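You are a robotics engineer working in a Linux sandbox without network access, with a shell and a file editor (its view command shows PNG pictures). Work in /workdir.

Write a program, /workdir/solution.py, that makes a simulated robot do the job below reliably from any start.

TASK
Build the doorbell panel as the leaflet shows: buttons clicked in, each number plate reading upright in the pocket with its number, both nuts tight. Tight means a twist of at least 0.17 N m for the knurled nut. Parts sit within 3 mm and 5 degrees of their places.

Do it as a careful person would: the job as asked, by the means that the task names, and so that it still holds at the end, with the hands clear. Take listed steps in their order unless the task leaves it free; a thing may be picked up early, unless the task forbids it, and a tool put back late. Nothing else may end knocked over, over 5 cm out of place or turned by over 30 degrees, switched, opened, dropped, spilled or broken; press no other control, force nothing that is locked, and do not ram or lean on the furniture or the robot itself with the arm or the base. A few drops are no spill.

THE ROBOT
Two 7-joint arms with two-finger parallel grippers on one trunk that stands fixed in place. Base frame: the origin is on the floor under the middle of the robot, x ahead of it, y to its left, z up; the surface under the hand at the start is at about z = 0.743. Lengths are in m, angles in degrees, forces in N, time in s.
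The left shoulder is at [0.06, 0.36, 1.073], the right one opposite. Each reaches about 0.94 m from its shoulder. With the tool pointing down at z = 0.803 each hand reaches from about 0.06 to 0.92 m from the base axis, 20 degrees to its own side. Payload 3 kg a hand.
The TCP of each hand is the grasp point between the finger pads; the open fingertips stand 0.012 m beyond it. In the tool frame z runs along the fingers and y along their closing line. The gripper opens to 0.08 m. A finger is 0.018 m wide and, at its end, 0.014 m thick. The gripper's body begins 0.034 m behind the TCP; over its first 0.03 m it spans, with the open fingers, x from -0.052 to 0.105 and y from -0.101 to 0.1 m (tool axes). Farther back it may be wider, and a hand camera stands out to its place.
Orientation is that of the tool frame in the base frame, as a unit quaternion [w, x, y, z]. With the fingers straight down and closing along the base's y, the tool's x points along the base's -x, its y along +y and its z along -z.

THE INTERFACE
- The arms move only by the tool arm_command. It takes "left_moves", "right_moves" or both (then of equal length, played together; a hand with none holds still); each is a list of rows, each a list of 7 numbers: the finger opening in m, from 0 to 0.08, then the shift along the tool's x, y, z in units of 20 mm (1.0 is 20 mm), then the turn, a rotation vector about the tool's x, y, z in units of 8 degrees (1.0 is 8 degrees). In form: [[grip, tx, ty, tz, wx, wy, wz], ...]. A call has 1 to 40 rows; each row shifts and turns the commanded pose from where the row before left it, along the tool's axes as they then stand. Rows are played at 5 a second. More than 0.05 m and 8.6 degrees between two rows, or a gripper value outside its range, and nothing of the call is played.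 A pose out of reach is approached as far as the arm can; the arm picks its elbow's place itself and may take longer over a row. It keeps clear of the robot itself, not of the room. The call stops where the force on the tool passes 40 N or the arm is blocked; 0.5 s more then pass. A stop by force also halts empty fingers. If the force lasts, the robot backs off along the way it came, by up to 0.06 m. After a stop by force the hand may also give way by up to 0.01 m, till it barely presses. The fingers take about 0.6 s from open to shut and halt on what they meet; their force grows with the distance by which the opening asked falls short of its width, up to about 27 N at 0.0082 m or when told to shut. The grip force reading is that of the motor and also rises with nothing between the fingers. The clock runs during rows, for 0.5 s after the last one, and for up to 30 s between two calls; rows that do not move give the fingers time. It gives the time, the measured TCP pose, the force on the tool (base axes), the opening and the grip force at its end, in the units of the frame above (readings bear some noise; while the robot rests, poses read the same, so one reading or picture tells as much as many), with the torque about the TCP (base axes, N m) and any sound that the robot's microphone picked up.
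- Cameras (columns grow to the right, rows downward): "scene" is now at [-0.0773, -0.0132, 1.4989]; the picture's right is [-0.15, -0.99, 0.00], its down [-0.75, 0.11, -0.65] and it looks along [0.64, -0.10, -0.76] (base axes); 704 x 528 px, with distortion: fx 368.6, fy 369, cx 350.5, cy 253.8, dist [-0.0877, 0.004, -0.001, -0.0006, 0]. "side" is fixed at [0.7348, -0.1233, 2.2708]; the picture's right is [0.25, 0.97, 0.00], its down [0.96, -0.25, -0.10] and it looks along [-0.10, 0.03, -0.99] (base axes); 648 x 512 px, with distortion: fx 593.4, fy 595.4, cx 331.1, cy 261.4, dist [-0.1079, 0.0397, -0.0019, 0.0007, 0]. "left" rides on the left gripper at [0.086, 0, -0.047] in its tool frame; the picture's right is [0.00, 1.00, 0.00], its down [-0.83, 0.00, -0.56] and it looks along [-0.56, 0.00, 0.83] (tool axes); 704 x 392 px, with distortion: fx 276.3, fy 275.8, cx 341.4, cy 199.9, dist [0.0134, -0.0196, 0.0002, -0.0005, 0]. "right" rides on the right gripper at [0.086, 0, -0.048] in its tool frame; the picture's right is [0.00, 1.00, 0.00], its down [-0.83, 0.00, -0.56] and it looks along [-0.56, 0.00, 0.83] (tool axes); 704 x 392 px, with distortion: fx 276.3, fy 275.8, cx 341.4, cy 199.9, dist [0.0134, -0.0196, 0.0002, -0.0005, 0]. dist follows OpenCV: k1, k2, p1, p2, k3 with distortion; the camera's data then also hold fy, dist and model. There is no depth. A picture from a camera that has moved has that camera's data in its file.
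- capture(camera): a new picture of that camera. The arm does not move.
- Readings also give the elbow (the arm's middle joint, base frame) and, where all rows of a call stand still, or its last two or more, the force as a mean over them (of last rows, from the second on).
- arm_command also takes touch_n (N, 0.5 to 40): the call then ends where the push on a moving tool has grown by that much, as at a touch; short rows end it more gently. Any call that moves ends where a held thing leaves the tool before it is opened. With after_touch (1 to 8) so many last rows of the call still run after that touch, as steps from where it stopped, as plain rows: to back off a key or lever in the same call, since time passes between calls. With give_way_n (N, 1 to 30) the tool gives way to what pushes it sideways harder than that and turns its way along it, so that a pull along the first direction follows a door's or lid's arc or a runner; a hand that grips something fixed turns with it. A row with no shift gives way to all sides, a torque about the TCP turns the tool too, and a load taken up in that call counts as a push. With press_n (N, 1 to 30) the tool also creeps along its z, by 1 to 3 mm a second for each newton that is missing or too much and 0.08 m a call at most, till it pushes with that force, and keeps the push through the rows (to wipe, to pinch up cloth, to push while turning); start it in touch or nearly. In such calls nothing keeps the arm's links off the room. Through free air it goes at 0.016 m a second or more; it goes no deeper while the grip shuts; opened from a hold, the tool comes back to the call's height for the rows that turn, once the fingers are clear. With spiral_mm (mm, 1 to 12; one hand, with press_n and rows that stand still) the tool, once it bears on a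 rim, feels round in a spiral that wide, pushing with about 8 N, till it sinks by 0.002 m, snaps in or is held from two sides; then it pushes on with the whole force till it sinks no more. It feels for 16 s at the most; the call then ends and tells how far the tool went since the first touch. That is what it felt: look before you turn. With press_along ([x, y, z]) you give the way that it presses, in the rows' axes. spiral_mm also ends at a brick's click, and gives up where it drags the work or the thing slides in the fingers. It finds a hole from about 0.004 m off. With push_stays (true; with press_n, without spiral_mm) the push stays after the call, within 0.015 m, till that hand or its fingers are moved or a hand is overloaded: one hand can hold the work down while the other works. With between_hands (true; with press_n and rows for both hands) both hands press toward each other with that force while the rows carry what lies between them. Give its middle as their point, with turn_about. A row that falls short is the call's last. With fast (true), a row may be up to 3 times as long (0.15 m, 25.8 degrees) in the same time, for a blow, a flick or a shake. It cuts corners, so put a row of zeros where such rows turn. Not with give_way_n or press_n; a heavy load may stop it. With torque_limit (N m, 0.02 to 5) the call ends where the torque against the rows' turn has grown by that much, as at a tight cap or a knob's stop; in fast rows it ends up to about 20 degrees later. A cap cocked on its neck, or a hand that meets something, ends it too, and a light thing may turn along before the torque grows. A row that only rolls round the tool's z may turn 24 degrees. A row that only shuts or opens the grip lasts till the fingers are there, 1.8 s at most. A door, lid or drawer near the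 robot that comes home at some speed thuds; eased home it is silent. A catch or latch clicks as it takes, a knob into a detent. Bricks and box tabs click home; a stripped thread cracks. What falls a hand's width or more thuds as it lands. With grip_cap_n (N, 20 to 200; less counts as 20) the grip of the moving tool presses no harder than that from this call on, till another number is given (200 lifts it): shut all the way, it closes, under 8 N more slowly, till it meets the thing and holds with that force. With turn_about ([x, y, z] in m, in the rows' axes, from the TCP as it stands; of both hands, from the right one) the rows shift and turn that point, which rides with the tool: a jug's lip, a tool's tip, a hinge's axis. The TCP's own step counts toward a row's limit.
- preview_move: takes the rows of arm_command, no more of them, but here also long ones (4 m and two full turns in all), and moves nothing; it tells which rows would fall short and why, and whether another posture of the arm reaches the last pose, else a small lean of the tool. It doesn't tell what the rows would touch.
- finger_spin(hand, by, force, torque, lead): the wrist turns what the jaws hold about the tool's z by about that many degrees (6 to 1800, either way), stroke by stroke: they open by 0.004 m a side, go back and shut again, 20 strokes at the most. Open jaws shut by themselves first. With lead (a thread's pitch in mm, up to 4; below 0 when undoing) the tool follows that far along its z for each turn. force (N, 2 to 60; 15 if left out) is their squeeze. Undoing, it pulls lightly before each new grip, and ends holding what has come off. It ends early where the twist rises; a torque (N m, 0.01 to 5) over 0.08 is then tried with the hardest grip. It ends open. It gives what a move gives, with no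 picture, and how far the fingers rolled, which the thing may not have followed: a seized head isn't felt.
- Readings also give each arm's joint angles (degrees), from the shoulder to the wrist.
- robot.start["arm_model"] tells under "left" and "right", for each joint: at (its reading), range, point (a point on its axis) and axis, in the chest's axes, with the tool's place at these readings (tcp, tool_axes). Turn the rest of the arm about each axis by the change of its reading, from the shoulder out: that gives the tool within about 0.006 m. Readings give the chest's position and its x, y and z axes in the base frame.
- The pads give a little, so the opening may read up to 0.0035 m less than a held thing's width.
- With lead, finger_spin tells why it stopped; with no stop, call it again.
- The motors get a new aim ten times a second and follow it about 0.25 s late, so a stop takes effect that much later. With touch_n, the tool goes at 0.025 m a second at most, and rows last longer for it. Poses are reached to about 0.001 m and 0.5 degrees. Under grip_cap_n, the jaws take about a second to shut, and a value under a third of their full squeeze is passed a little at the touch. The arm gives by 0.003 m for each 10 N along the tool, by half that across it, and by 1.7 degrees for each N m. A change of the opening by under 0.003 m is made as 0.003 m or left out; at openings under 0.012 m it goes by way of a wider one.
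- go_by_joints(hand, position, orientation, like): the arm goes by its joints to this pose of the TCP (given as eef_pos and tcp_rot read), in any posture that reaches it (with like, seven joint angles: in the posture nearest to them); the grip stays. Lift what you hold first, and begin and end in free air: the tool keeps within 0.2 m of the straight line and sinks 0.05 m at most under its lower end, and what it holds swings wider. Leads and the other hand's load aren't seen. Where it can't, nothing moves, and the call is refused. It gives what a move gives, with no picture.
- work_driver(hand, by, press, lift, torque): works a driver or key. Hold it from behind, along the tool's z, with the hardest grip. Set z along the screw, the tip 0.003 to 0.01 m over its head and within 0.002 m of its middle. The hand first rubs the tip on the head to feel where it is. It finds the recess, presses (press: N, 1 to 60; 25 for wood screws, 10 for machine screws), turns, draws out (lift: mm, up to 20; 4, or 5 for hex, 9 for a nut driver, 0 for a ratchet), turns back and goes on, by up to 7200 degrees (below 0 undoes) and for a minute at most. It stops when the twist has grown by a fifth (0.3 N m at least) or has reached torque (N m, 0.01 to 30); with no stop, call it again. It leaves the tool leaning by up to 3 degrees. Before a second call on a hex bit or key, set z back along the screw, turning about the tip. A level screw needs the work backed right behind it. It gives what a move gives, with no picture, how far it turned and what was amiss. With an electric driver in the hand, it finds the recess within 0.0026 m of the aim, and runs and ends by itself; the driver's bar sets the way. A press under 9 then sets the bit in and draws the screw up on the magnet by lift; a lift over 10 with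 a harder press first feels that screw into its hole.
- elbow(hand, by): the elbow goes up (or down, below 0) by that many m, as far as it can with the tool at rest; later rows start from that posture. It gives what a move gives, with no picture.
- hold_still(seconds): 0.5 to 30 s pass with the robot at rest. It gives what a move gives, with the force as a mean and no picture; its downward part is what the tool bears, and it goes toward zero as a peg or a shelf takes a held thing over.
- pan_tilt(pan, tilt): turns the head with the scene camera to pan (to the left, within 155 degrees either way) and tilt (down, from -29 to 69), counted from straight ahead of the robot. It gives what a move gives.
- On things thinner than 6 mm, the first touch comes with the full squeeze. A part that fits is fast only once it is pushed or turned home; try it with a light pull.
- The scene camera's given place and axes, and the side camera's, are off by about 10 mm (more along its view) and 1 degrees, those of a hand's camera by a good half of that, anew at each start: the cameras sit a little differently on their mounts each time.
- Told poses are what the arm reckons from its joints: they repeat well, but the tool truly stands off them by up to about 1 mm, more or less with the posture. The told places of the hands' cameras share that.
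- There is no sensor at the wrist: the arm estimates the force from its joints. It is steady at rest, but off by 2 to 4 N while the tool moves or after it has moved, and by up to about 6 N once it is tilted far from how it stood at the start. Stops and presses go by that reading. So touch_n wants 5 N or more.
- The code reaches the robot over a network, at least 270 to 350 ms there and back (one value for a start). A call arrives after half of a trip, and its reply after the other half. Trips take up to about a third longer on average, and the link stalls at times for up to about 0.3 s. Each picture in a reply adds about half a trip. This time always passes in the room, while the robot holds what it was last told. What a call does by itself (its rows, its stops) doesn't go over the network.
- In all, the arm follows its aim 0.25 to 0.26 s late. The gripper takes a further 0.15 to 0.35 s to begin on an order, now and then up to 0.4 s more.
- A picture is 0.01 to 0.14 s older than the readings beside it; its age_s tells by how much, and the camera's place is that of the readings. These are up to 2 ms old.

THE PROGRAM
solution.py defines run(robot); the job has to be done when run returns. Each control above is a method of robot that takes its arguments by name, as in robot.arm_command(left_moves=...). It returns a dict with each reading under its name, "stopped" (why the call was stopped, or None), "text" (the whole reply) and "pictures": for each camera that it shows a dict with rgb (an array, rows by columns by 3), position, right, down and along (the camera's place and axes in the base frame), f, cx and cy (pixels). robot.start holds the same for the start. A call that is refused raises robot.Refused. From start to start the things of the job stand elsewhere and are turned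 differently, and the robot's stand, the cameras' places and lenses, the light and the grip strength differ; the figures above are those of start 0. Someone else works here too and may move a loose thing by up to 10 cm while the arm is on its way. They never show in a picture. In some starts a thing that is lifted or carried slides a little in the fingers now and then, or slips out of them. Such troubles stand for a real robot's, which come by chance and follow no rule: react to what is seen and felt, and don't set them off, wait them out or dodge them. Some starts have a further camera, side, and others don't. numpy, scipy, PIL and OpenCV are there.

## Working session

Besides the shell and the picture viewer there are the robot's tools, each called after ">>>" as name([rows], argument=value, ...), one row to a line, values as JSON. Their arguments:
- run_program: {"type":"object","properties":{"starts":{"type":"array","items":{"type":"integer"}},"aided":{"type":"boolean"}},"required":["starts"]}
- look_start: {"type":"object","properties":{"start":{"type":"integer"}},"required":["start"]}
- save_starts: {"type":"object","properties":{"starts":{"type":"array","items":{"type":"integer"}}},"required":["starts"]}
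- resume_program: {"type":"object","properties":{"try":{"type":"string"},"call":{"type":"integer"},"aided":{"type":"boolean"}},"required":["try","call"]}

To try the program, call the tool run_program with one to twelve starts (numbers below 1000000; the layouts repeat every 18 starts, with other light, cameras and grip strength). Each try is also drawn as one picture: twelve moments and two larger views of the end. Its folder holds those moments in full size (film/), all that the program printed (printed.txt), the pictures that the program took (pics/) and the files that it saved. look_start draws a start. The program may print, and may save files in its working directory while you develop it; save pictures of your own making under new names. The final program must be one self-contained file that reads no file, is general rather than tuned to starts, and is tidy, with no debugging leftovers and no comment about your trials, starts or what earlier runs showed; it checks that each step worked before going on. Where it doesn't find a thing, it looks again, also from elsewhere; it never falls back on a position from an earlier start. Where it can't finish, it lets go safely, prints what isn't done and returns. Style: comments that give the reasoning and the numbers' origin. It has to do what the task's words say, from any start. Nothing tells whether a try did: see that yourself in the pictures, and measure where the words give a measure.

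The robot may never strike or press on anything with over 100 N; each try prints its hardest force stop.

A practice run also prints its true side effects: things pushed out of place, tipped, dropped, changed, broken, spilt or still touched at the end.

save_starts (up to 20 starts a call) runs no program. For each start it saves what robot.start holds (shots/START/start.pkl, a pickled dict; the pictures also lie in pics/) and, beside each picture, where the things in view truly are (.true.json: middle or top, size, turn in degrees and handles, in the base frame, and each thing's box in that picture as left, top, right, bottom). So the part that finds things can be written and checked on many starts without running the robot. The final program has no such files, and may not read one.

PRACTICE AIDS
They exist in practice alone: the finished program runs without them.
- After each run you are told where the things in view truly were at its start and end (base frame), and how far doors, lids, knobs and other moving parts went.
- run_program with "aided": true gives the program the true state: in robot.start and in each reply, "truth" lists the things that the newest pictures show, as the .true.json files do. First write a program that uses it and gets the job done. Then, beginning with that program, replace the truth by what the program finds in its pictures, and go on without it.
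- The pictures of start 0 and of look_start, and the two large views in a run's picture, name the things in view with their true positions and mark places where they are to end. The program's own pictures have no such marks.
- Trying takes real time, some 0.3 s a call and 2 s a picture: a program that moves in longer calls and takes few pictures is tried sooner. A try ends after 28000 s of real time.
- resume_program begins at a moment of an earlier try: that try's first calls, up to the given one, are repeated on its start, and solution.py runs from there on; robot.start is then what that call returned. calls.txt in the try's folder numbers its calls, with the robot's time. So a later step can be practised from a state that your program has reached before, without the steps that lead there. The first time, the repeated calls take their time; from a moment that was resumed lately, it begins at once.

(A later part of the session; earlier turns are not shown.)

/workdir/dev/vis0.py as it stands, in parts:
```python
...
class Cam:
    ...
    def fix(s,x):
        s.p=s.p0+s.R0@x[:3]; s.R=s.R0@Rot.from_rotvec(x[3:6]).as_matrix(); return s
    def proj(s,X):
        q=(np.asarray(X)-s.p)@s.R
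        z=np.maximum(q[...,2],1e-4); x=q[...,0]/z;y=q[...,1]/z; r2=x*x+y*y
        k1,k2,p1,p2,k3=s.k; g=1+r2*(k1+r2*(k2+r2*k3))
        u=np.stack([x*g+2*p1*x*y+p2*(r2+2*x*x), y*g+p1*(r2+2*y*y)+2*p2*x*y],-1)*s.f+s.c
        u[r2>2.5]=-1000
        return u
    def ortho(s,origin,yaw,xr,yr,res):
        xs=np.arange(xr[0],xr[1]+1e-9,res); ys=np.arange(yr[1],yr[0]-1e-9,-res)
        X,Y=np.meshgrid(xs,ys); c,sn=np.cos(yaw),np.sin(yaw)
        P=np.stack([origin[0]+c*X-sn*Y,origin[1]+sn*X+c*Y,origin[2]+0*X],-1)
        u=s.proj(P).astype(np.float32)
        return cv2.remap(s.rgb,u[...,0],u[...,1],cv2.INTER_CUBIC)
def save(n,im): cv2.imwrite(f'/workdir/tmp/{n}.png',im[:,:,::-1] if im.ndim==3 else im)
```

View /workdir/tmp/a.png

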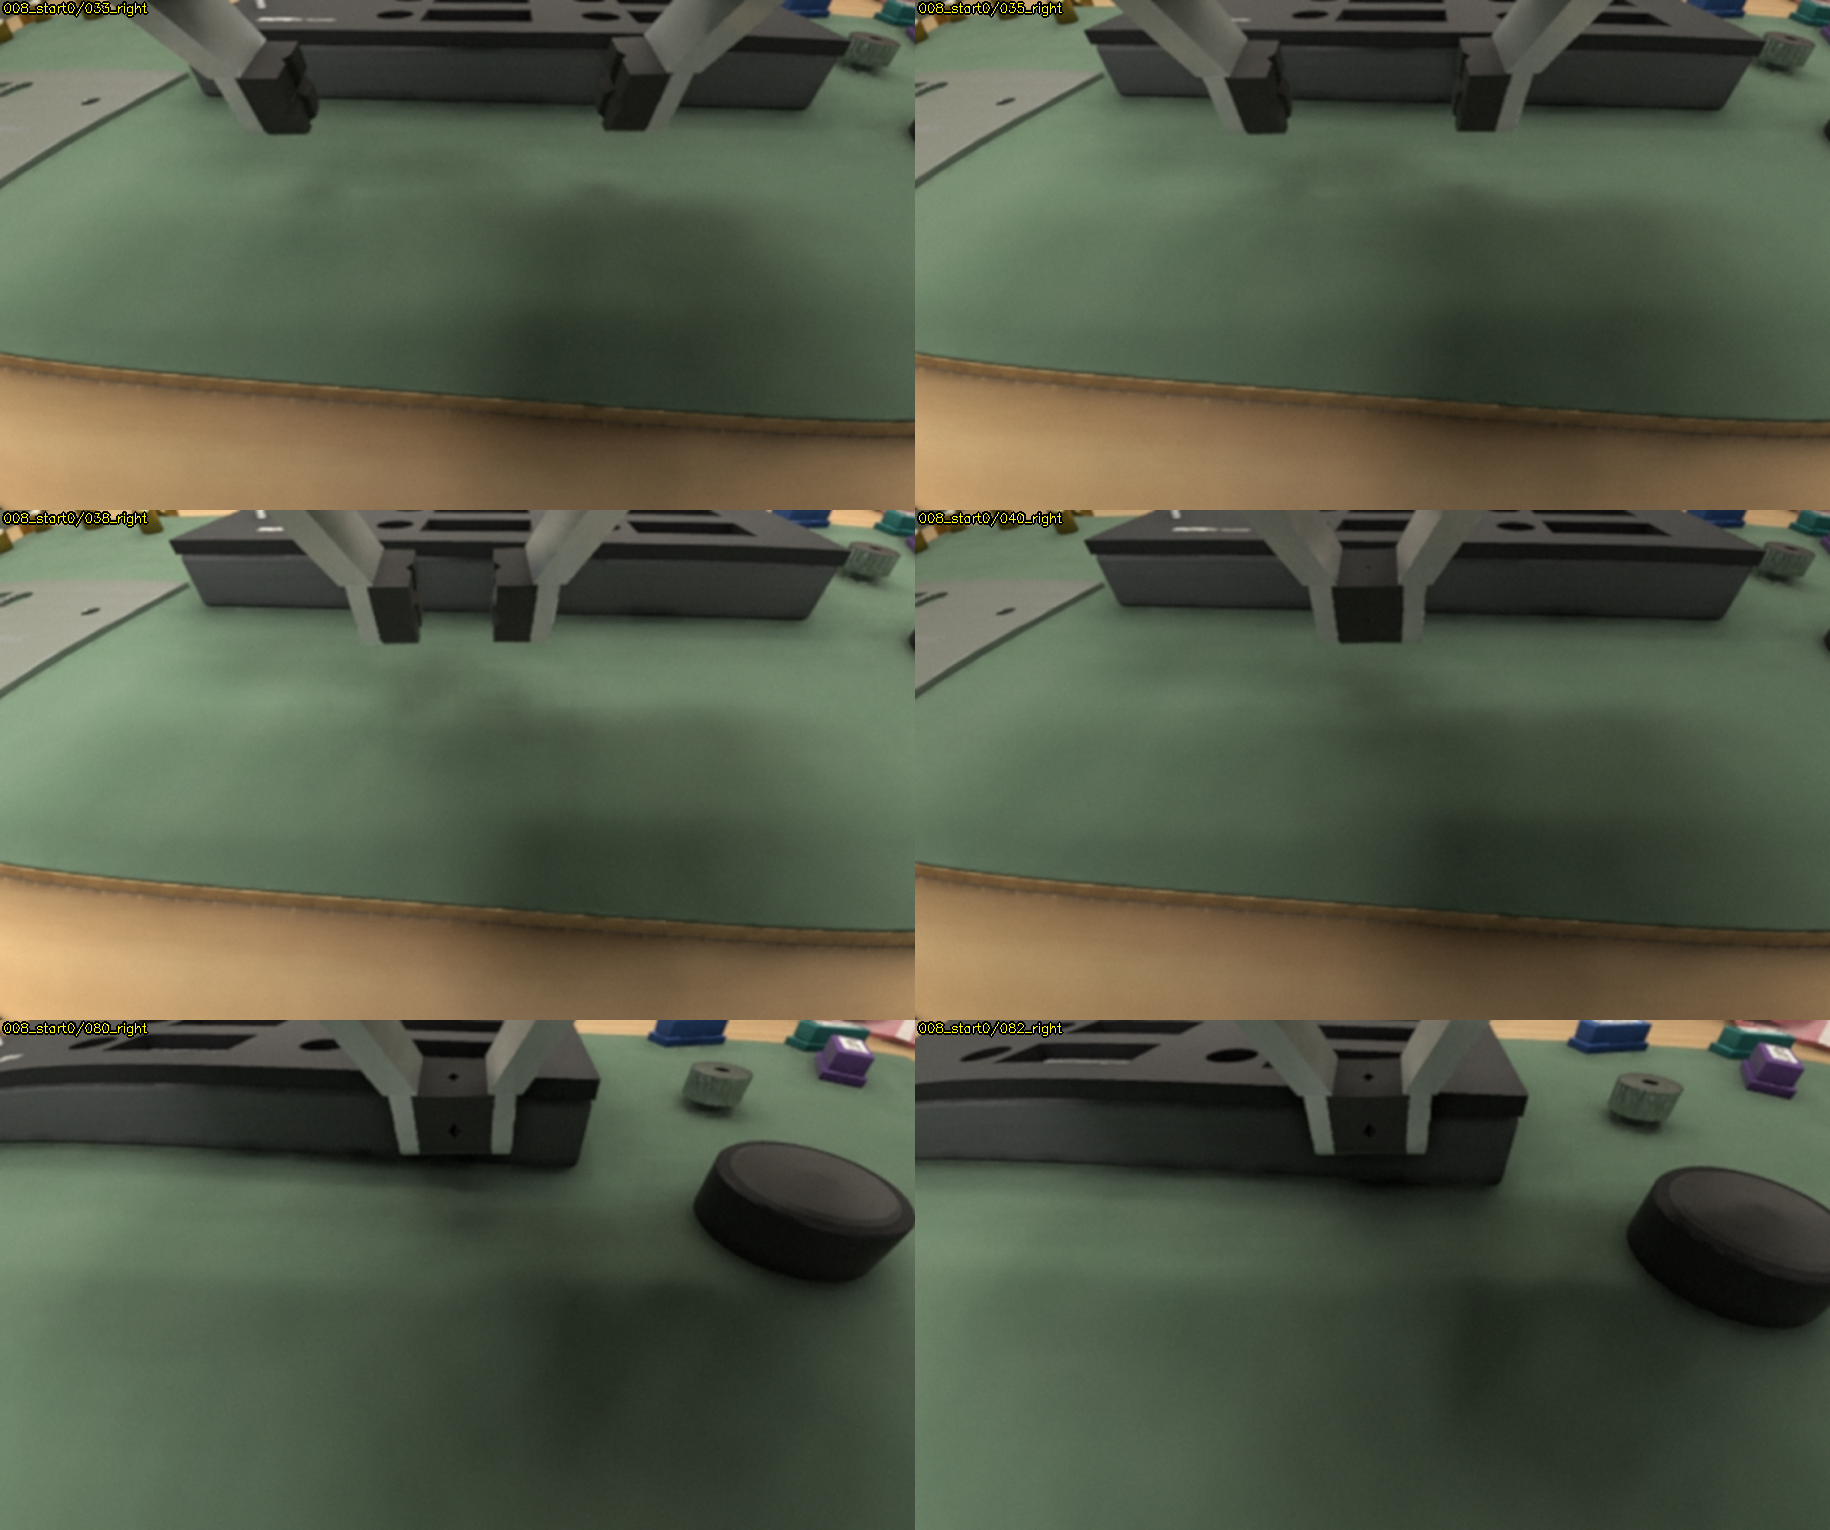

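```bash
cd /workdir/dev && cat > ba.py <<'EOF'
from vis0 import *
from scipy.optimize import least_squares
from scipy.ndimage import map_coordinates
import pickle
def Rz(a): return Rot.from_euler('z',a).as_matrix()
rows=[54,18,-18,-54]
M=np.array([[x,y,-6] for x in(-10,84) for y in rows]+[[x,y,-6] for x in(-47,47) for y in rows]+[[-89,-66,0]])/1000.
half=[(9,10)]*8+[(6.5,6.5)]*8+[(22,6)]
def W(pan,X): return np.asarray(X)@Rz(pan[3]).T+pan[:3]
def blob(c,pan,m,h):
    o=W(pan,m)
    for it in range(4):
        im=c.ortho(o,pan[3],(-h[0]/1e3,h[0]/1e3),(-h[1]/1e3,h[1]/1e3),0.00025).astype(float)
        if (im.sum(2)==0).any(): return None
        g=im.min(2) if h[0]!=6.5 else im[...,0]-im[...,2]
        lo,hi=np.percentile(g,35),np.percentile(g,97)
        if hi-lo<40: return None
        w=np.clip(((g-lo)/(hi-lo)-0.25)/0.5,0,1)
        yy,xx=np.mgrid[:g.shape[0],:g.shape[1]]
        d=np.array([(w*xx).sum()/w.sum()*0.25-h[0],h[1]-(w*yy).sum()/w.sum()*0.25,0])/1e3
        o=o+Rz(pan[3])@d
    if max(w[0].max(),w[-1].max(),w[:,0].max(),w[:,-1].max())>0.3: return None
    return c.proj(o[None])[0]
def edge(c,P,N,reach=0.002):
    t=np.linspace(-reach,reach,41)
    u=c.proj(P[:,None]+t[None,:,None]*N[:,None])
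    ok=(u[...,0]>2).all(1)&(u[...,0]<701).all(1)&(u[...,1]>2).all(1)&(u[...,1]<389).all(1)
    v=np.stack([map_coordinates(c.rgb[...,k].astype(float),[u[...,1],u[...,0]],order=3) for k in range(3)],-1)
    g=np.linalg.norm(np.gradient(v,axis=1),axis=2); w=np.clip(g-0.6*g.max(1,keepdims=True),0,None)+1e-9
    tt=(w*t).sum(1)/w.sum(1); ok&=np.linalg.norm(v[:,0]-v[:,-1],axis=1)>35
    q=c.proj(P+tt[:,None]*N); T=np.cross(N,[0,0,1]); d=c.proj(P+1e-4*T)-c.proj(P); n=np.stack([-d[:,1],d[:,0]],1); n/=np.linalg.norm(n,axis=1,keepdims=True)+1e-12
    return q,n,ok
E=[];EN=[]
for x in np.linspace(-.13,.13,9): E+=[[x,.08,0],[x,-.08,0]];EN+=[[0,1,0],[0,-1,0]]
for y in np.linspace(-.07,.07,6): E+=[[.14,y,0],[-.14,y,0]];EN+=[[1,0,0],[-1,0,0]]
E=np.array(E);EN=np.array(EN,float)
if __name__=='__main__':
  out={}
  for st,z in((0,0),(36,.002),(54,.001)):
    cams=[Cam(f) for f in sorted(glob.glob(f'/workdir/runs/008_start{st}/pics/*right.png'))[1:12]]
    pan=np.array([0.612-0.005,-0.09-0.018,0.782+z,np.radians(-94.3)]); x=np.zeros(6); m=M.copy(); sz=np.ones(3)
    for it in range(6):
        obs=[]
        for c in cams:
            c.fix(x); b=[(i,blob(c,pan,m[i],half[i])) for i in range(17) if i<8 or it>2 and (i==16 or (lambda d:d[2]/np.linalg.norm(d))(c.p-W(pan,m[i]))>0.9)]; b=[k for k in b if k[1] is not None]
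            q,n,ok=edge(c,W(pan,E*sz),EN@Rz(pan[3]).T); ok&=(((c.p-W(pan,E))*(EN@Rz(pan[3]).T)).sum(1)<-0.01)&(it>2)
            obs.append(([k[0] for k in b],np.array([k[1] for k in b]).reshape(-1,2),q,n,ok))
        def res(v,split=False):
            mm=M+v[10:61].reshape(17,3); r=[]; s=np.array([1+v[61],1+v[62],1])
            for c,(idx,u,q,n,ok) in zip(cams,obs):
                c.fix(v[:6]); r.append(np.r_[(c.proj(W(v[6:10],mm[idx]))-u).ravel(),((c.proj(W(v[6:10],E*s))-q)*n).sum(1)[ok]])
            if split: return r
            return np.concatenate(r+[v[10:]*(3000 if it<3 else 5)])
        v=least_squares(res,np.r_[x,pan,(m-M).ravel(),0,0],loss='cauchy',f_scale=2 if it<2 else 0.4,x_scale=1e-3).x
        x,pan,m=v[:6],v[6:10],M+v[10:61].reshape(17,3)
    print(st,'cam',(x[:3]*1e3).round(2),np.degrees(x[3:]).round(2),'pan',pan[:3].round(4),np.degrees(pan[3]).round(2),'size',280*(1+v[61]),160*(1+v[62]))
    print([ (len(r),np.median(abs(r)).round(2).item()) for r in res(v,True)]); print((m*1e3).round(2).T)
    out[st]=(x,pan,m)
  pickle.dump(out,open('/workdir/tmp/ba.pkl','wb'))
EOF
python3 -c "
import numpy as np; np.set_printoptions(linewidth=200,suppress=True)
exec(open('ba.py').read())"
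```

```text
0 cam [-4.78 -1.   -1.41] [-1.45  0.42  0.46] pan [ 0.6117 -0.1102  0.783 ] -94.91 size 279.42701148103123 159.67822370695788
[(52, 0.11), (39, 0.12), (43, 0.13), (38, 0.1), (46, 0.09), (44, 0.11), (43, 0.26), (39, 0.24), (48, 0.21), (24, 0.25), (32, 0.17)]
[[ -8.15  -7.9   -7.48  -7.56  84.69  84.49  84.94  84.86 -45.7  -45.7  -45.79 -45.86  47.04  47.08  46.97  46.95 -89.64]
 [ 53.32  17.76 -18.06 -54.18  54.01  17.87 -16.3  -53.85  54.09  18.   -18.   -54.05  53.83  17.99 -17.87 -53.81 -65.78]
 [ -5.36  -5.24  -5.43  -5.61  -5.25  -5.46  -5.62  -5.71  -5.95  -5.76  -5.83  -5.88  -4.87  -5.37  -5.5   -5.6    0.3 ]]
36 cam [ 0.58 -1.47  5.88] [-0.21  0.58 -0.35] pan [ 0.6115 -0.1108  0.7838] -94.65 size 279.5369772959711 159.66473288847928
[(51, 0.25), (35, 0.16), (45, 0.17), (37, 0.2), (41, 0.12), (40, 0.19), (42, 0.13), (40, 0.14), (48, 0.29), (25, 0.22), (37, 0.18)]
[[ -8.3   -8.08  -7.7   -7.77  84.55  84.19  84.46  84.36 -46.02 -46.   -45.98 -46.    46.96  46.97  46.84  46.94 -89.73]
 [ 53.3   17.72 -18.09 -54.18  53.95  17.75 -16.38 -53.85  54.42  18.08 -17.95 -54.01  53.5   17.94 -18.11 -53.93 -65.7 ]
 [ -5.48  -5.21  -5.35  -5.47  -5.22  -5.21  -5.17  -5.21  -7.2   -6.11  -5.84  -5.7   -4.54  -5.93  -5.13  -5.35   0.24]]
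54 cam [-4.53  0.84 -0.32] [ 0.24  0.28 -0.74] pan [ 0.6115 -0.1104  0.7828] -94.18 size 280.09933578209973 159.92275090429465
[(55, 0.16), (42, 0.16), (45, 0.15), (38, 0.09), (44, 0.2), (43, 0.17), (45, 0.15), (38, 0.45), (51, 0.42), (26, 0.84), (36, 0.19)]
[[ -8.43  -8.22  -7.8   -7.79  84.88  84.58  84.88  84.87 -45.84 -46.16 -46.08 -46.34  47.01  47.11  46.95  46.97 -89.98]
 [ 53.4   17.85 -17.95 -54.3   54.33  17.97 -16.33 -53.96  53.85  18.24 -17.91 -54.04  53.81  18.08 -17.89 -53.97 -65.79]
 [ -5.8   -5.67  -5.78  -5.95  -5.77  -5.64  -5.54  -5.66  -4.61  -6.14  -5.73  -6.17  -4.78  -5.62  -5.68  -5.76  -0.15]]
```

```bash
cd /workdir/dev && cat > ba2.py <<'EOF'
from ba import *
np.set_printoptions(linewidth=200,suppress=True)
out=pickle.load(open('/workdir/tmp/ba.pkl','rb'))
m0=np.mean([o[2] for o in out.values()],0)
ALL=[]
for st,(x,pan,m) in out.items():
    cams=[Cam(f) for f in sorted(glob.glob(f'/workdir/runs/008_start{st}/pics/*right.png'))[1:12]]
    for c in cams:
        c.fix(x); b=[(i,blob(c,pan,m[i],half[i])) for i in range(17) if i<8 or i==16 or (lambda d:d[2]/np.linalg.norm(d))(c.p-W(pan,m[i]))>0.93]; b=[k for k in b if k[1] is not None]
        q,n,ok=edge(c,W(pan,E),EN@Rz(pan[3]).T); ok&=(((c.p-W(pan,E))*(EN@Rz(pan[3]).T)).sum(1)<-0.01)
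        ALL.append((st,c,pan,x,[k[0] for k in b],np.array([k[1] for k in b]).reshape(-1,2),q,n,ok))
def model(v):
    mm=M.copy(); mm[:8,:2]=m0[:8,:2]+v[:16].reshape(8,2); mm[:8,2]=-.006+v[16]; mm[8:12,0]=-.046+v[17];mm[12:16,0]=.047+v[18];mm[8:16,2]=-.006+v[19]; mm[16]=m0[16]+v[20:23]; return mm
def res(v,split=False):
    mm=model(v); r=[]
    for j,(st,c,pan,x,idx,u,q,n,ok) in enumerate(ALL):
        k=[0,36,54].index(st); c.f=np.array([276.3,275.8])*(1+v[23+3*k]); c.c=np.array([341.4,199.9])+v[24+3*k:26+3*k]*1e3
        c.fix(x+v[32+6*j:38+6*j]); r.append(np.r_[(c.proj(W(pan,mm[idx]))-u).ravel(),((c.proj(W(pan,E))-q)*n).sum(1)[ok]])
    return r if split else np.concatenate(r)
v=least_squares(res,np.zeros(32+6*len(ALL)),loss='cauchy',f_scale=0.3,x_scale=1e-3,max_nfev=25).x
print((model(v)*1e3).round(2).T); print('f,cx,cy',(v[23:32]*1e3).round(2)); print([np.median(abs(r)).round(2).item() for r in res(v,True)])
for st in out:
    cs=[a for a in ALL if a[0]==st]; pan=cs[0][2]
    def r1(w): return np.concatenate([Rot.from_matrix((Rz(w[3])@a[1].R)@(a[1].R0@Rot.from_rotvec(w[:3]).as_matrix()).T).as_rotvec() for a in cs])
    s=least_squares(r1,np.zeros(4)); print(st,'rot',np.degrees(s.x[:3]).round(2),'yaw',np.degrees(s.x[3]+pan[3]).round(2)); print(np.degrees(s.fun).reshape(-1,3).T.round(2))
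    def r2(w): return np.concatenate([Rz(s.x[3])@(a[1].p-pan[:3])+w[3:]-(a[1].p0+a[1].R0@w[:3]) for a in cs])
    t=least_squares(r2,np.zeros(6)); print('pos',(t.x*1e3).round(2)); print((t.fun*1e3).reshape(-1,3).T.round(2))
EOF
time python3 ba2.py
```

```text
[[ -8.27  -8.04  -7.62  -7.67  84.82  84.55  84.89  84.78 -45.97 -45.97 -45.97 -45.97  46.97  46.97  46.97  46.97 -89.67]
 [ 53.38  17.8  -18.06 -54.21  54.18  17.87 -16.38 -53.96  54.    18.   -18.   -54.    54.    18.   -18.   -54.   -65.68]
 [ -5.45  -5.45  -5.45  -5.45  -5.45  -5.45  -5.45  -5.45  -5.51  -5.51  -5.51  -5.51  -5.51  -5.51  -5.51  -5.51   0.68]]
f,cx,cy [-7.18 -0.71 -0.88 -5.07 -0.75 -0.47 -4.02 -0.88 -0.77]
[0.06, 0.07, 0.08, 0.06, 0.09, 0.09, 0.08, 0.1, 0.07, 0.07, 0.06, 0.07, 0.06, 0.1, 0.07, 0.05, 0.06, 0.07, 0.09, 0.08, 0.09, 0.08, 0.07, 0.09, 0.07, 0.11, 0.09, 0.09, 0.12, 0.11, 0.1, 0.15, 0.07]
0 rot [-1.23  0.27  0.57] yaw -95.03
[[ 0.01 -0.01 -0.04  0.03 -0.04 -0.13  0.05  0.01  0.02  0.09  0.01]
 [-0.06  0.04  0.06  0.07 -0.04  0.03  0.04  0.2  -0.09  0.1   0.1 ]
 [ 0.   -0.03 -0.01  0.   -0.01 -0.09  0.12 -0.02  0.    0.04  0.  ]]
pos [  -4.79   -1.13    0.37  611.43 -110.36  782.17]
[[-0.16 -0.15  0.61  0.19 -0.2  -0.12  0.17 -0.04 -0.18  0.12 -0.22]
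 [ 0.08 -0.02  0.05  0.17 -0.09 -0.08  0.1   0.13  0.2  -0.58  0.03]
 [-0.31  0.13 -0.23 -0.06 -0.21  0.17 -0.03  0.37  0.   -0.14  0.31]]
36 rot [-0.13  0.42 -0.15] yaw -94.89
[[ 0.08  0.02 -0.06  0.07  0.14 -0.02  0.11  0.04  0.07  0.11  0.12]
 [ 0.03 -0.06 -0.04 -0.16  0.11 -0.03 -0.03  0.14 -0.01 -0.03 -0.  ]
 [ 0.01 -0.03  0.01  0.01 -0.   -0.02  0.07 -0.06  0.05 -0.02 -0.03]]
pos [   0.82   -1.51    6.83  611.41 -110.46  783.52]
[[ 0.25 -0.29  0.15 -0.05  0.23  0.09 -0.35  0.14 -0.06  0.19 -0.3 ]
 [ 0.16  0.06  0.39  0.18 -0.29 -0.04  0.   -0.11 -0.12 -0.23 -0.  ]
 [-0.03 -0.13 -0.53 -0.32  0.26  0.17  0.24  0.17  0.24  0.02 -0.08]]
54 rot [ 0.15  0.13 -0.28] yaw -94.67
[[ 0.04  0.01  0.01  0.04  0.11 -0.06  0.13  0.12  0.06 -0.07  0.35]
 [-0.11 -0.12 -0.06 -0.01 -0.04  0.01  0.02  0.04 -0.18 -0.1   0.12]
 [ 0.06 -0.05  0.    0.04 -0.04 -0.03  0.07 -0.1   0.17 -0.02 -0.1 ]]
pos [  -4.73   -0.53    1.61  611.41 -109.9   781.52]
[[-0.18 -0.1  -0.47  0.14 -0.26  0.39 -0.13  0.11 -0.06  0.41  0.15]
 [ 0.28  0.21 -0.26  0.33 -0.3   0.02  0.44 -0.65  0.72 -0.1  -0.71]
 [-0.06  0.13 -1.06 -0.08  0.15 -0.09  0.56 -0.38  0.55 -0.27  0.56]]
real	0m15.459s
user	0m18.014s
sys	0m0.180s
```

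```bash
cd /workdir/dev && cat > room.py <<'EOF'
from vis0 import *
import os
tiles=[];acc=[]
for lay in range(18):
    best=None
    for s in [lay+18*k for k in range(5)]:
        if not os.path.exists(f'/workdir/shots/{s}'): continue
        t=json.load(open(f'/workdir/shots/{s}/pics/000_side.true.json'))['things']
        z=[a for a in t if a['name']=='face plate']
        if not z: continue
        z=z[0]['foot_top_z'][0]
        for cam in('side','scene'):
            c=Cam(f'/workdir/shots/{s}/pics/000_{cam}.png')
            im=c.ortho([0.6,-0.1,z],-np.pi/2,(-1.1,1.1),(-.7,.7),0.002).astype(float)
            m=((im[...,1]>1.08*im[...,0])&(im[...,1]>1.05*im[...,2])&(im[...,1]>25)).astype(np.uint8)
            m=cv2.morphologyEx(m,cv2.MORPH_OPEN,np.ones((5,5)))
            n,lab,st,ce=cv2.connectedComponentsWithStats(m)
            for i in range(1,n):
                if st[i,4]<15000: continue
                r=cv2.minAreaRect(np.argwhere(lab==i)[:,::-1].astype(np.float32)); (cx,cy),(w,h),a=r
                if w<h: w,h,a=h,w,a-90
                if abs(w*2-860)<60 and abs(h*2-340)<30 and c.R[2,2]<-0.85 and (best is None or st[i,4]>best[0]): best=(st[i,4],s,c,z,cx,cy,w*2,h*2,a)
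    if best is None: print(lay,'none'); continue
    _,s,c,z,cx,cy,w,h,a=best
    o=[0.6+0.7-cy*0.002,-0.1+1.1-cx*0.002,z]; print(lay,s,np.round(o,3),round(w),round(h),round(-a,1))
    im=c.ortho(o,-np.pi/2-np.radians(a),(-.8,.8),(-.3,.7),0.0033); acc.append(c.ortho(o,-np.pi/2-np.radians(a),(-.8,.8),(-.3,.7),0.001)); cv2.putText(im,str(s),(5,20),0,0.7,(255,255,0),2); tiles.append(im)
while len(tiles)%4: tiles.append(tiles[0]*0)
save('a',np.vstack([np.hstack(tiles[i:i+4]) for i in range(0,len(tiles),4)]))
im=np.median(acc,0).astype(np.uint8)
for i in range(0,1601,100): cv2.line(im,(i,0),(i,1000),(255,255,0)); cv2.putText(im,str(i-800),(i,22),0,0.5,(255,255,0))
for i in range(0,1001,100): cv2.line(im,(0,i),(1600,i),(255,255,0)); cv2.putText(im,str(700-i),(10,i),0,0.5,(255,255,0))
save('b',im)
EOF
python3 room.py
```

```text
0 72 [ 0.556 -0.098  0.753] 856 341 -5.0
1 73 [0.58 0.01 0.75] 860 340 5.9
2 38 [0.547 0.064 0.741] 862 335 4.4
3 39 [ 0.652 -0.079  0.755] 861 340 -7.1
4 4 [0.55  0.122 0.757] 847 334 2.4
5 5 [0.607 0.06  0.758] 859 338 6.0
6 60 [0.632 0.056 0.751] 877 346 5.3
7 25 [ 0.6   -0.018  0.746] 859 341 -3.0
8 62 [0.596 0.048 0.756] 906 345 0.5
9 63 [0.688 0.193 0.755] 854 335 6.5
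10 46 [0.617 0.026 0.752] 856 340 6.7
11 83 [ 0.533 -0.037  0.742] 854 337 -5.1
12 30 [0.574 0.038 0.744] 850 337 -2.2
13 13 [ 0.481 -0.501  0.743] 862 340 -43.6
14 50 [0.56  0.163 0.751] 851 336 6.2
15 33 [0.689 0.113 0.747] 864 342 -0.4
16 52 [0.619 0.117 0.755] 864 342 4.8
17 71 [0.551 0.016 0.74 ] 869 344 2.7
```

View /workdir/tmp/a.png

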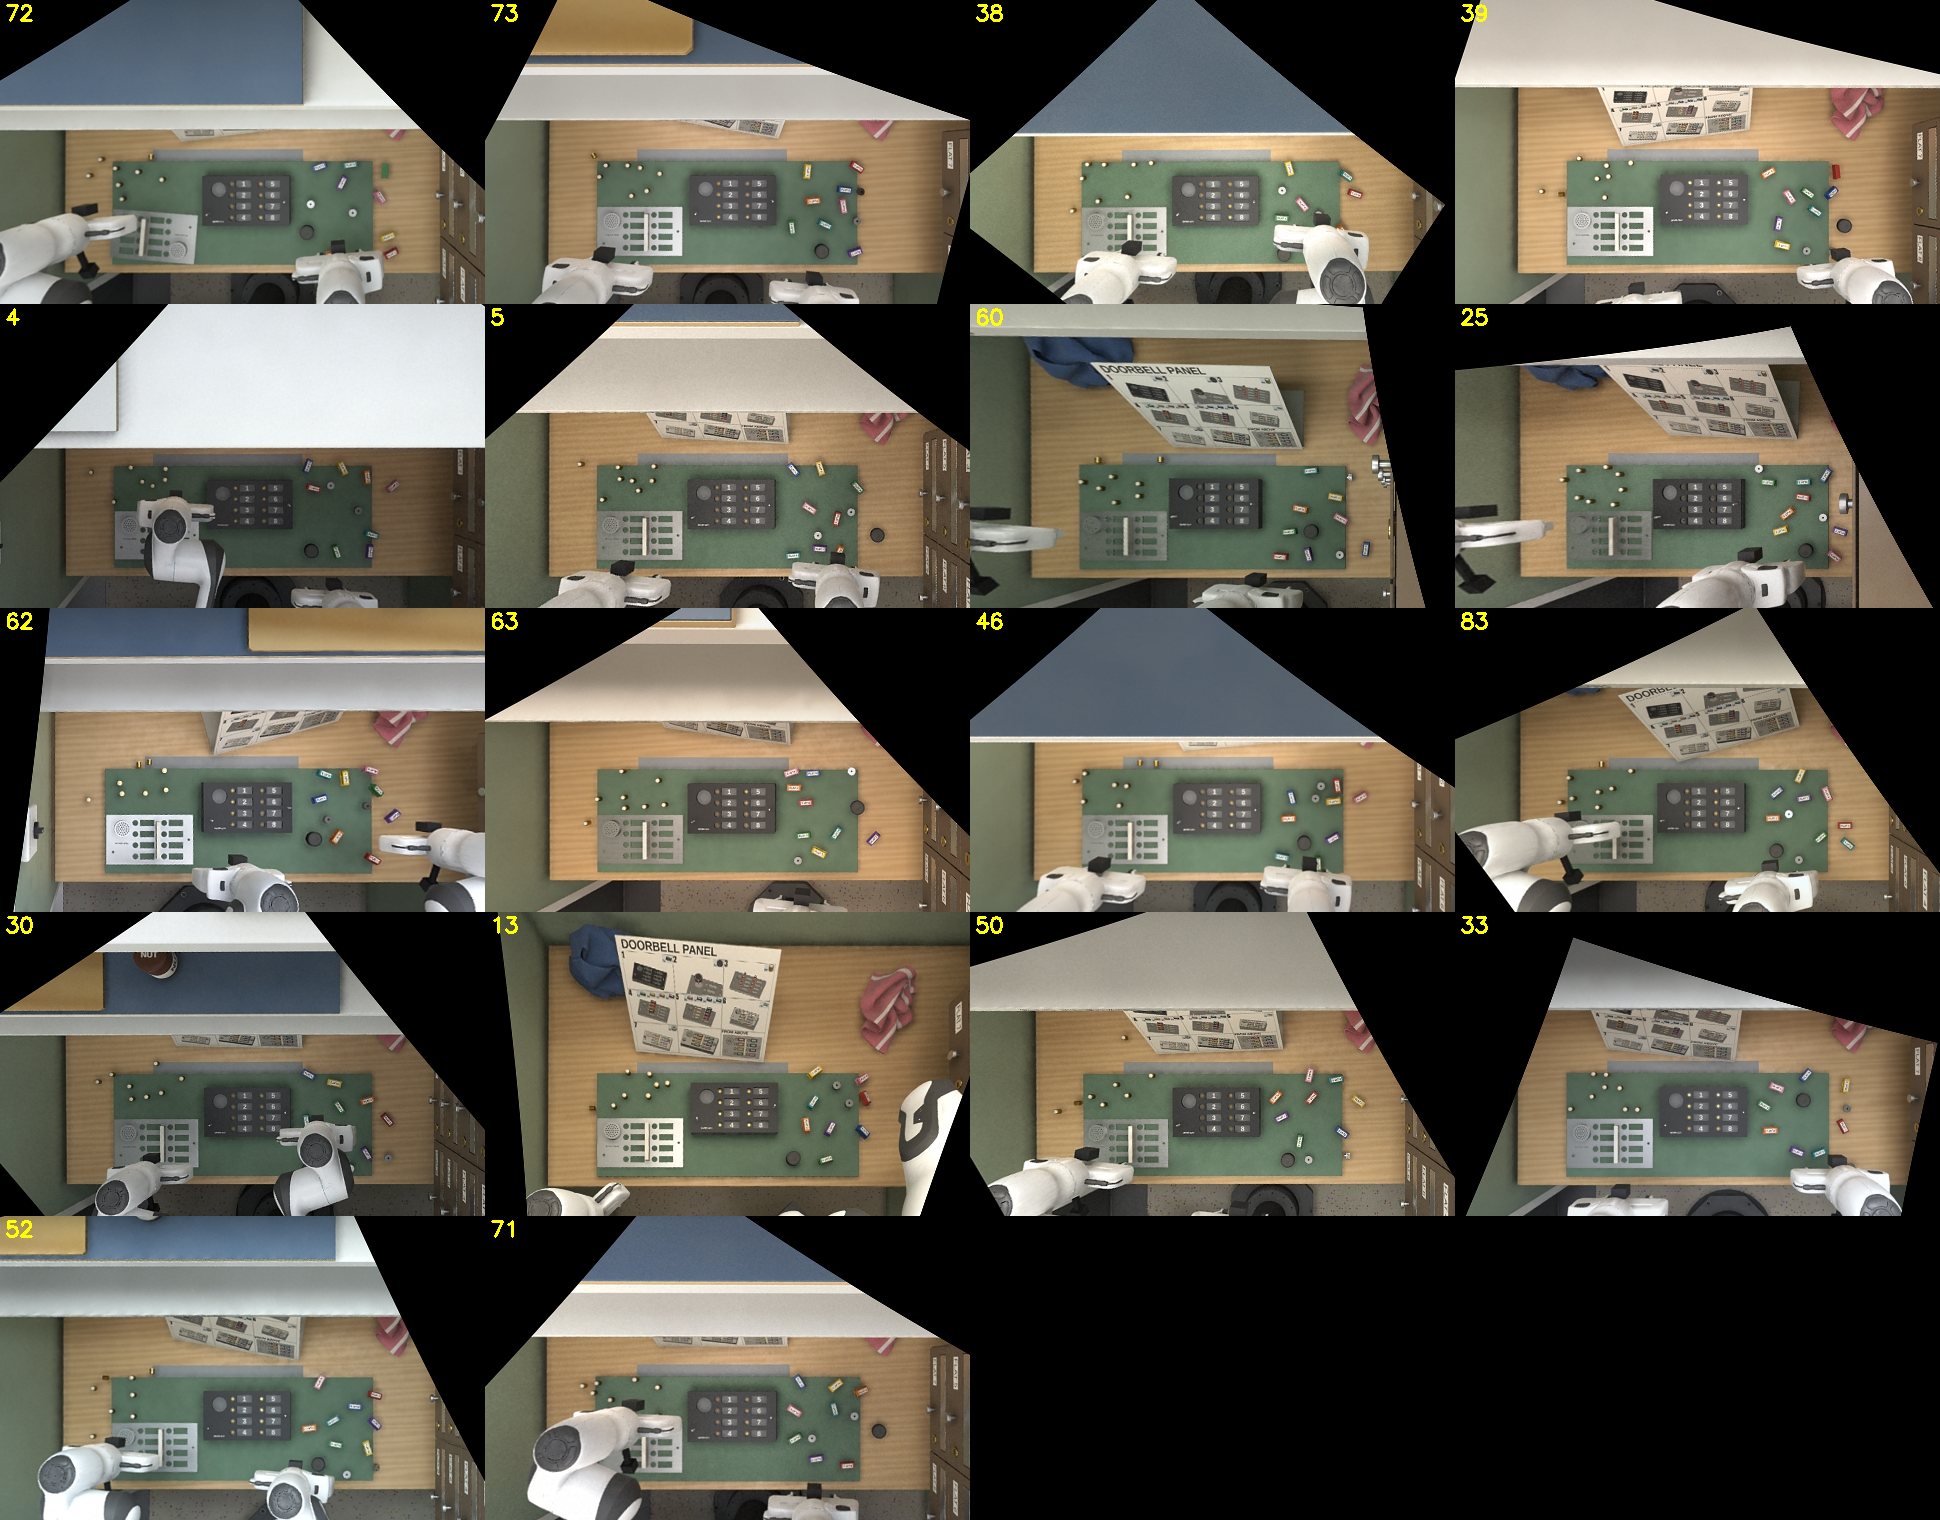

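View /workdir/tmp/b.png

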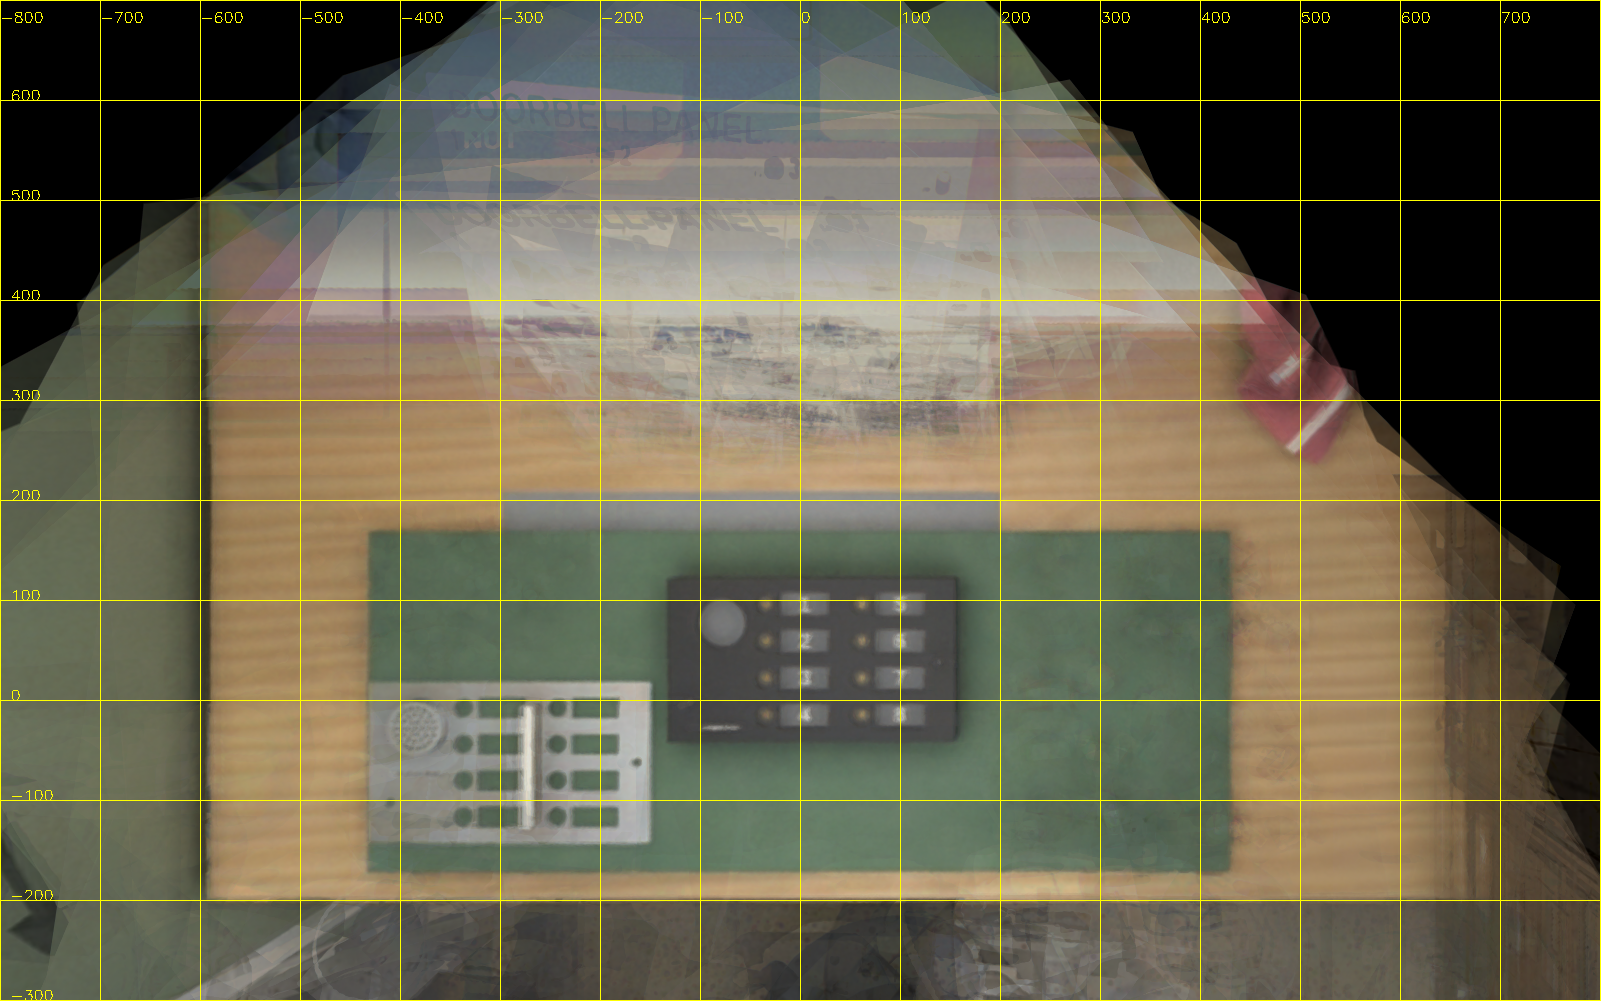

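```bash
cd /workdir/dev && cat > room2.py <<'EOF'
from vis0 import *
import os
MAT={0:(0.556,-0.098,-5),1:(.58,.01,5.9),2:(.547,.064,4.4),3:(.652,-.079,-7.1),6:(.632,.056,5.3),7:(.6,-.018,-3),8:(.596,.048,.5),9:(.688,.193,6.5),10:(.617,.026,6.7),11:(.533,-.037,-5.1),12:(.574,.038,-2.2),14:(.56,.163,6.2),15:(.689,.113,-.4),16:(.619,.117,4.8),17:(.551,.016,2.7)}
def frame(s):
    T=[t for c in('side','scene','left') for t in json.load(open(f'/workdir/shots/{s}/pics/000_{c}.true.json'))['things'] if t['name']=='face plate'][0]
    if s%18==0: return np.array([.6114,-.1104,T['foot_top_z'][0]+.03]),Rot.from_euler('z',-94.9,degrees=True).as_matrix()
    R=Rot.from_euler('z',T['yaw'],degrees=True).as_matrix()
    return np.array([*T['centre'][:2],T['foot_top_z'][0]])+R@[.300,.102,.03],R
if __name__=='__main__':
  cams=[]
  for s in sorted(map(int,os.listdir('/workdir/shots'))):
    o,R=frame(s)
    for c in('side','scene','right','left'): cams.append((c,Cam(f'/workdir/shots/{s}/pics/000_{c}.png'),o,R))
  def plane(P,sel):
    acc=[]
    for n,c,o,R in cams:
        if not sel(n,(c.p-o)@R): continue
        u=c.proj(P@R.T+o).astype(np.float32); im=cv2.remap(c.rgb,u[...,0],u[...,1],cv2.INTER_LINEAR).astype(np.float16); im[im.sum(2)==0]=np.nan
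        if np.isfinite(im).mean()>0.1: acc.append(im)
    return np.nan_to_num(np.nanmedian(np.array(acc),0)).astype(np.uint8)
  import warnings; warnings.simplefilter('ignore')
  t=[]
  Y,Z=np.meshgrid(np.arange(.6,-.9,-.004),np.arange(.9,-.1,-.004))
  for x in(.58,.60,.62,.70,-.60,-.62,-.64,-.68):
    im=plane(np.stack([x+0*Y,Y,Z],-1),lambda n,p:p[0]*np.sign(x)<0.35)
    im=cv2.resize(im,None,fx=1.3,fy=1.3); im=np.clip(im*1.5,0,255).astype(np.uint8)
    for k in range(15): cv2.putText(im,'|%.1f'%(.6-k*.1),(int(k*32.5),im.shape[0]-4),0,.3,(255,255,0))
    for k in range(10): cv2.putText(im,'_%.1f'%(.9-k*.1),(0,int(k*32.5)),0,.3,(255,255,0))
    cv2.putText(im,str(x),(60,20),0,.6,(255,255,0)); t.append(im)
  save('a',np.vstack([np.hstack(t[:4]),np.hstack(t[4:])]))
EOF
time python3 room2.py
```

```text
real	0m51.527s
user	0m42.087s
sys	0m9.470s
```

View /workdir/tmp/a.png

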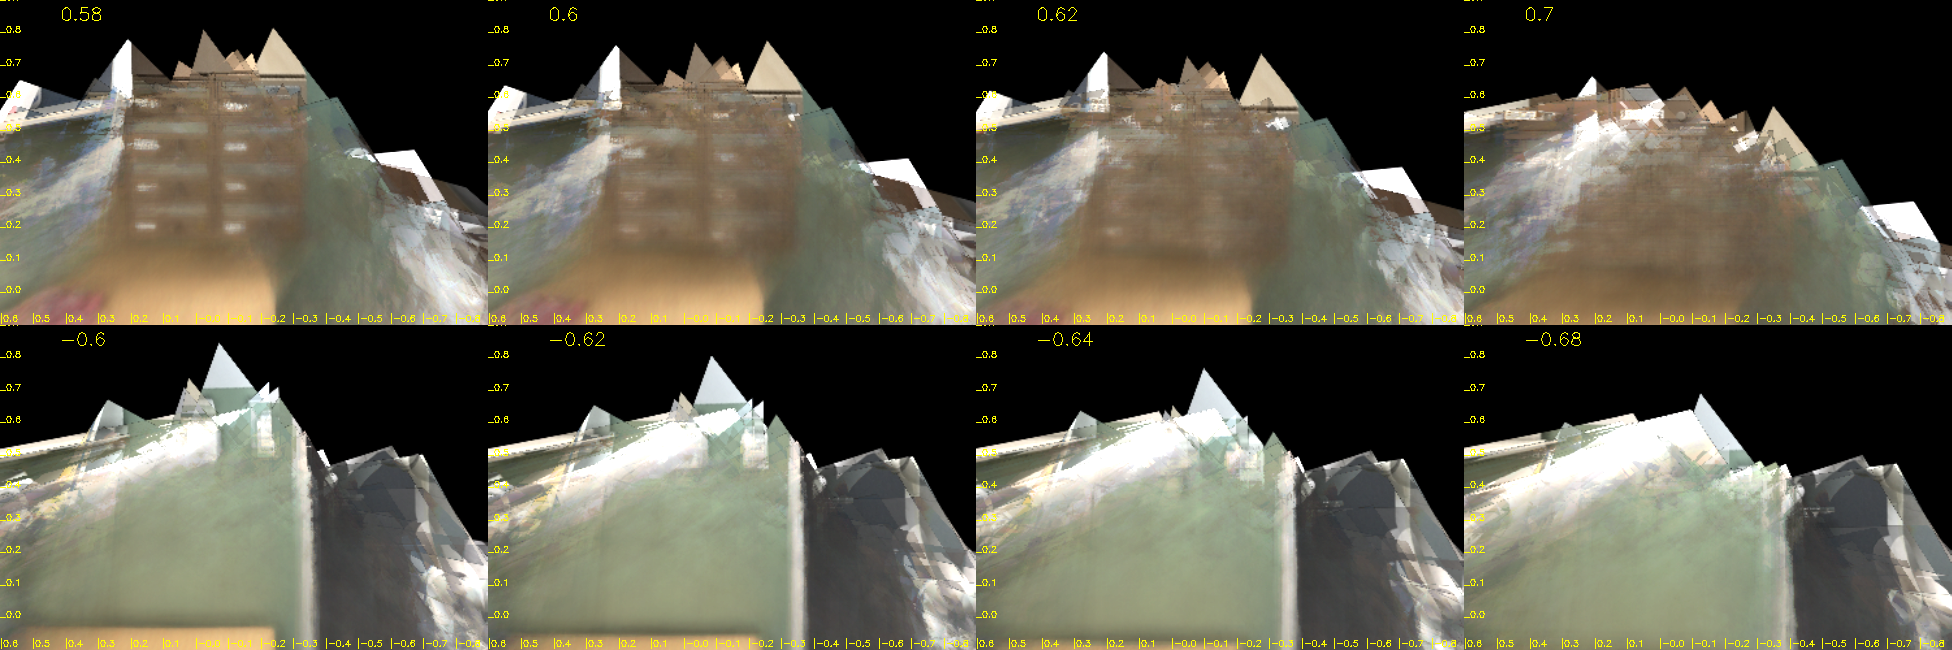

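```bash
cd /workdir/dev && cat > room3.py <<'EOF'
from room2 import *
def box(im,c,o,R,lo,hi,col,k):
    import itertools
    for ax in range(3):
        for a in itertools.product((0,1),repeat=2):
            P=np.zeros((80,3)); P[:,ax]=np.linspace(lo[ax],hi[ax],80)
            for j,b in zip([i for i in range(3) if i!=ax],a): P[:,j]=(lo,hi)[b][j]
            for u in c.proj(P@R.T+o)*k:
                if abs(u).max()<3000: cv2.circle(im,tuple(u.astype(int).tolist()),0,col,1)
t=[]
for s,n in((13,'scene'),(14,'scene'),(7,'scene'),(2,'right'),(10,'right'),(4,'scene'),(31,'side'),(6,'scene'),(16,'scene')):
    o,R=frame(s); c=Cam(f'/workdir/shots/{s}/pics/000_{n}.png'); k=.92; im=cv2.resize(c.rgb,None,fx=k,fy=k)
    box(im,c,o,R,(.57,-.33,.15),(.70,.22,.69),(255,255,0),k)
    box(im,c,o,R,(-.6,-.24,-.039),(.69,.52,-.039),(0,255,255),k)
    box(im,c,o,R,(-.62,.05,.62),(.70,.52,.66),(255,0,255),k)
    for y in(.08,-.19):
        for z in(.2,.327,.454,.58): box(im,c,o,R,(.548,y-.01,z-.01),(.57,y+.01,z+.01),(255,0,0),k)
    t.append(cv2.copyMakeBorder(im,0,486-im.shape[0],0,648-im.shape[1],0))
save('a',np.vstack([np.hstack(t[i:i+3]) for i in(0,3,6)]))
EOF
python3 room3.py
```

```text
(no output)
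```

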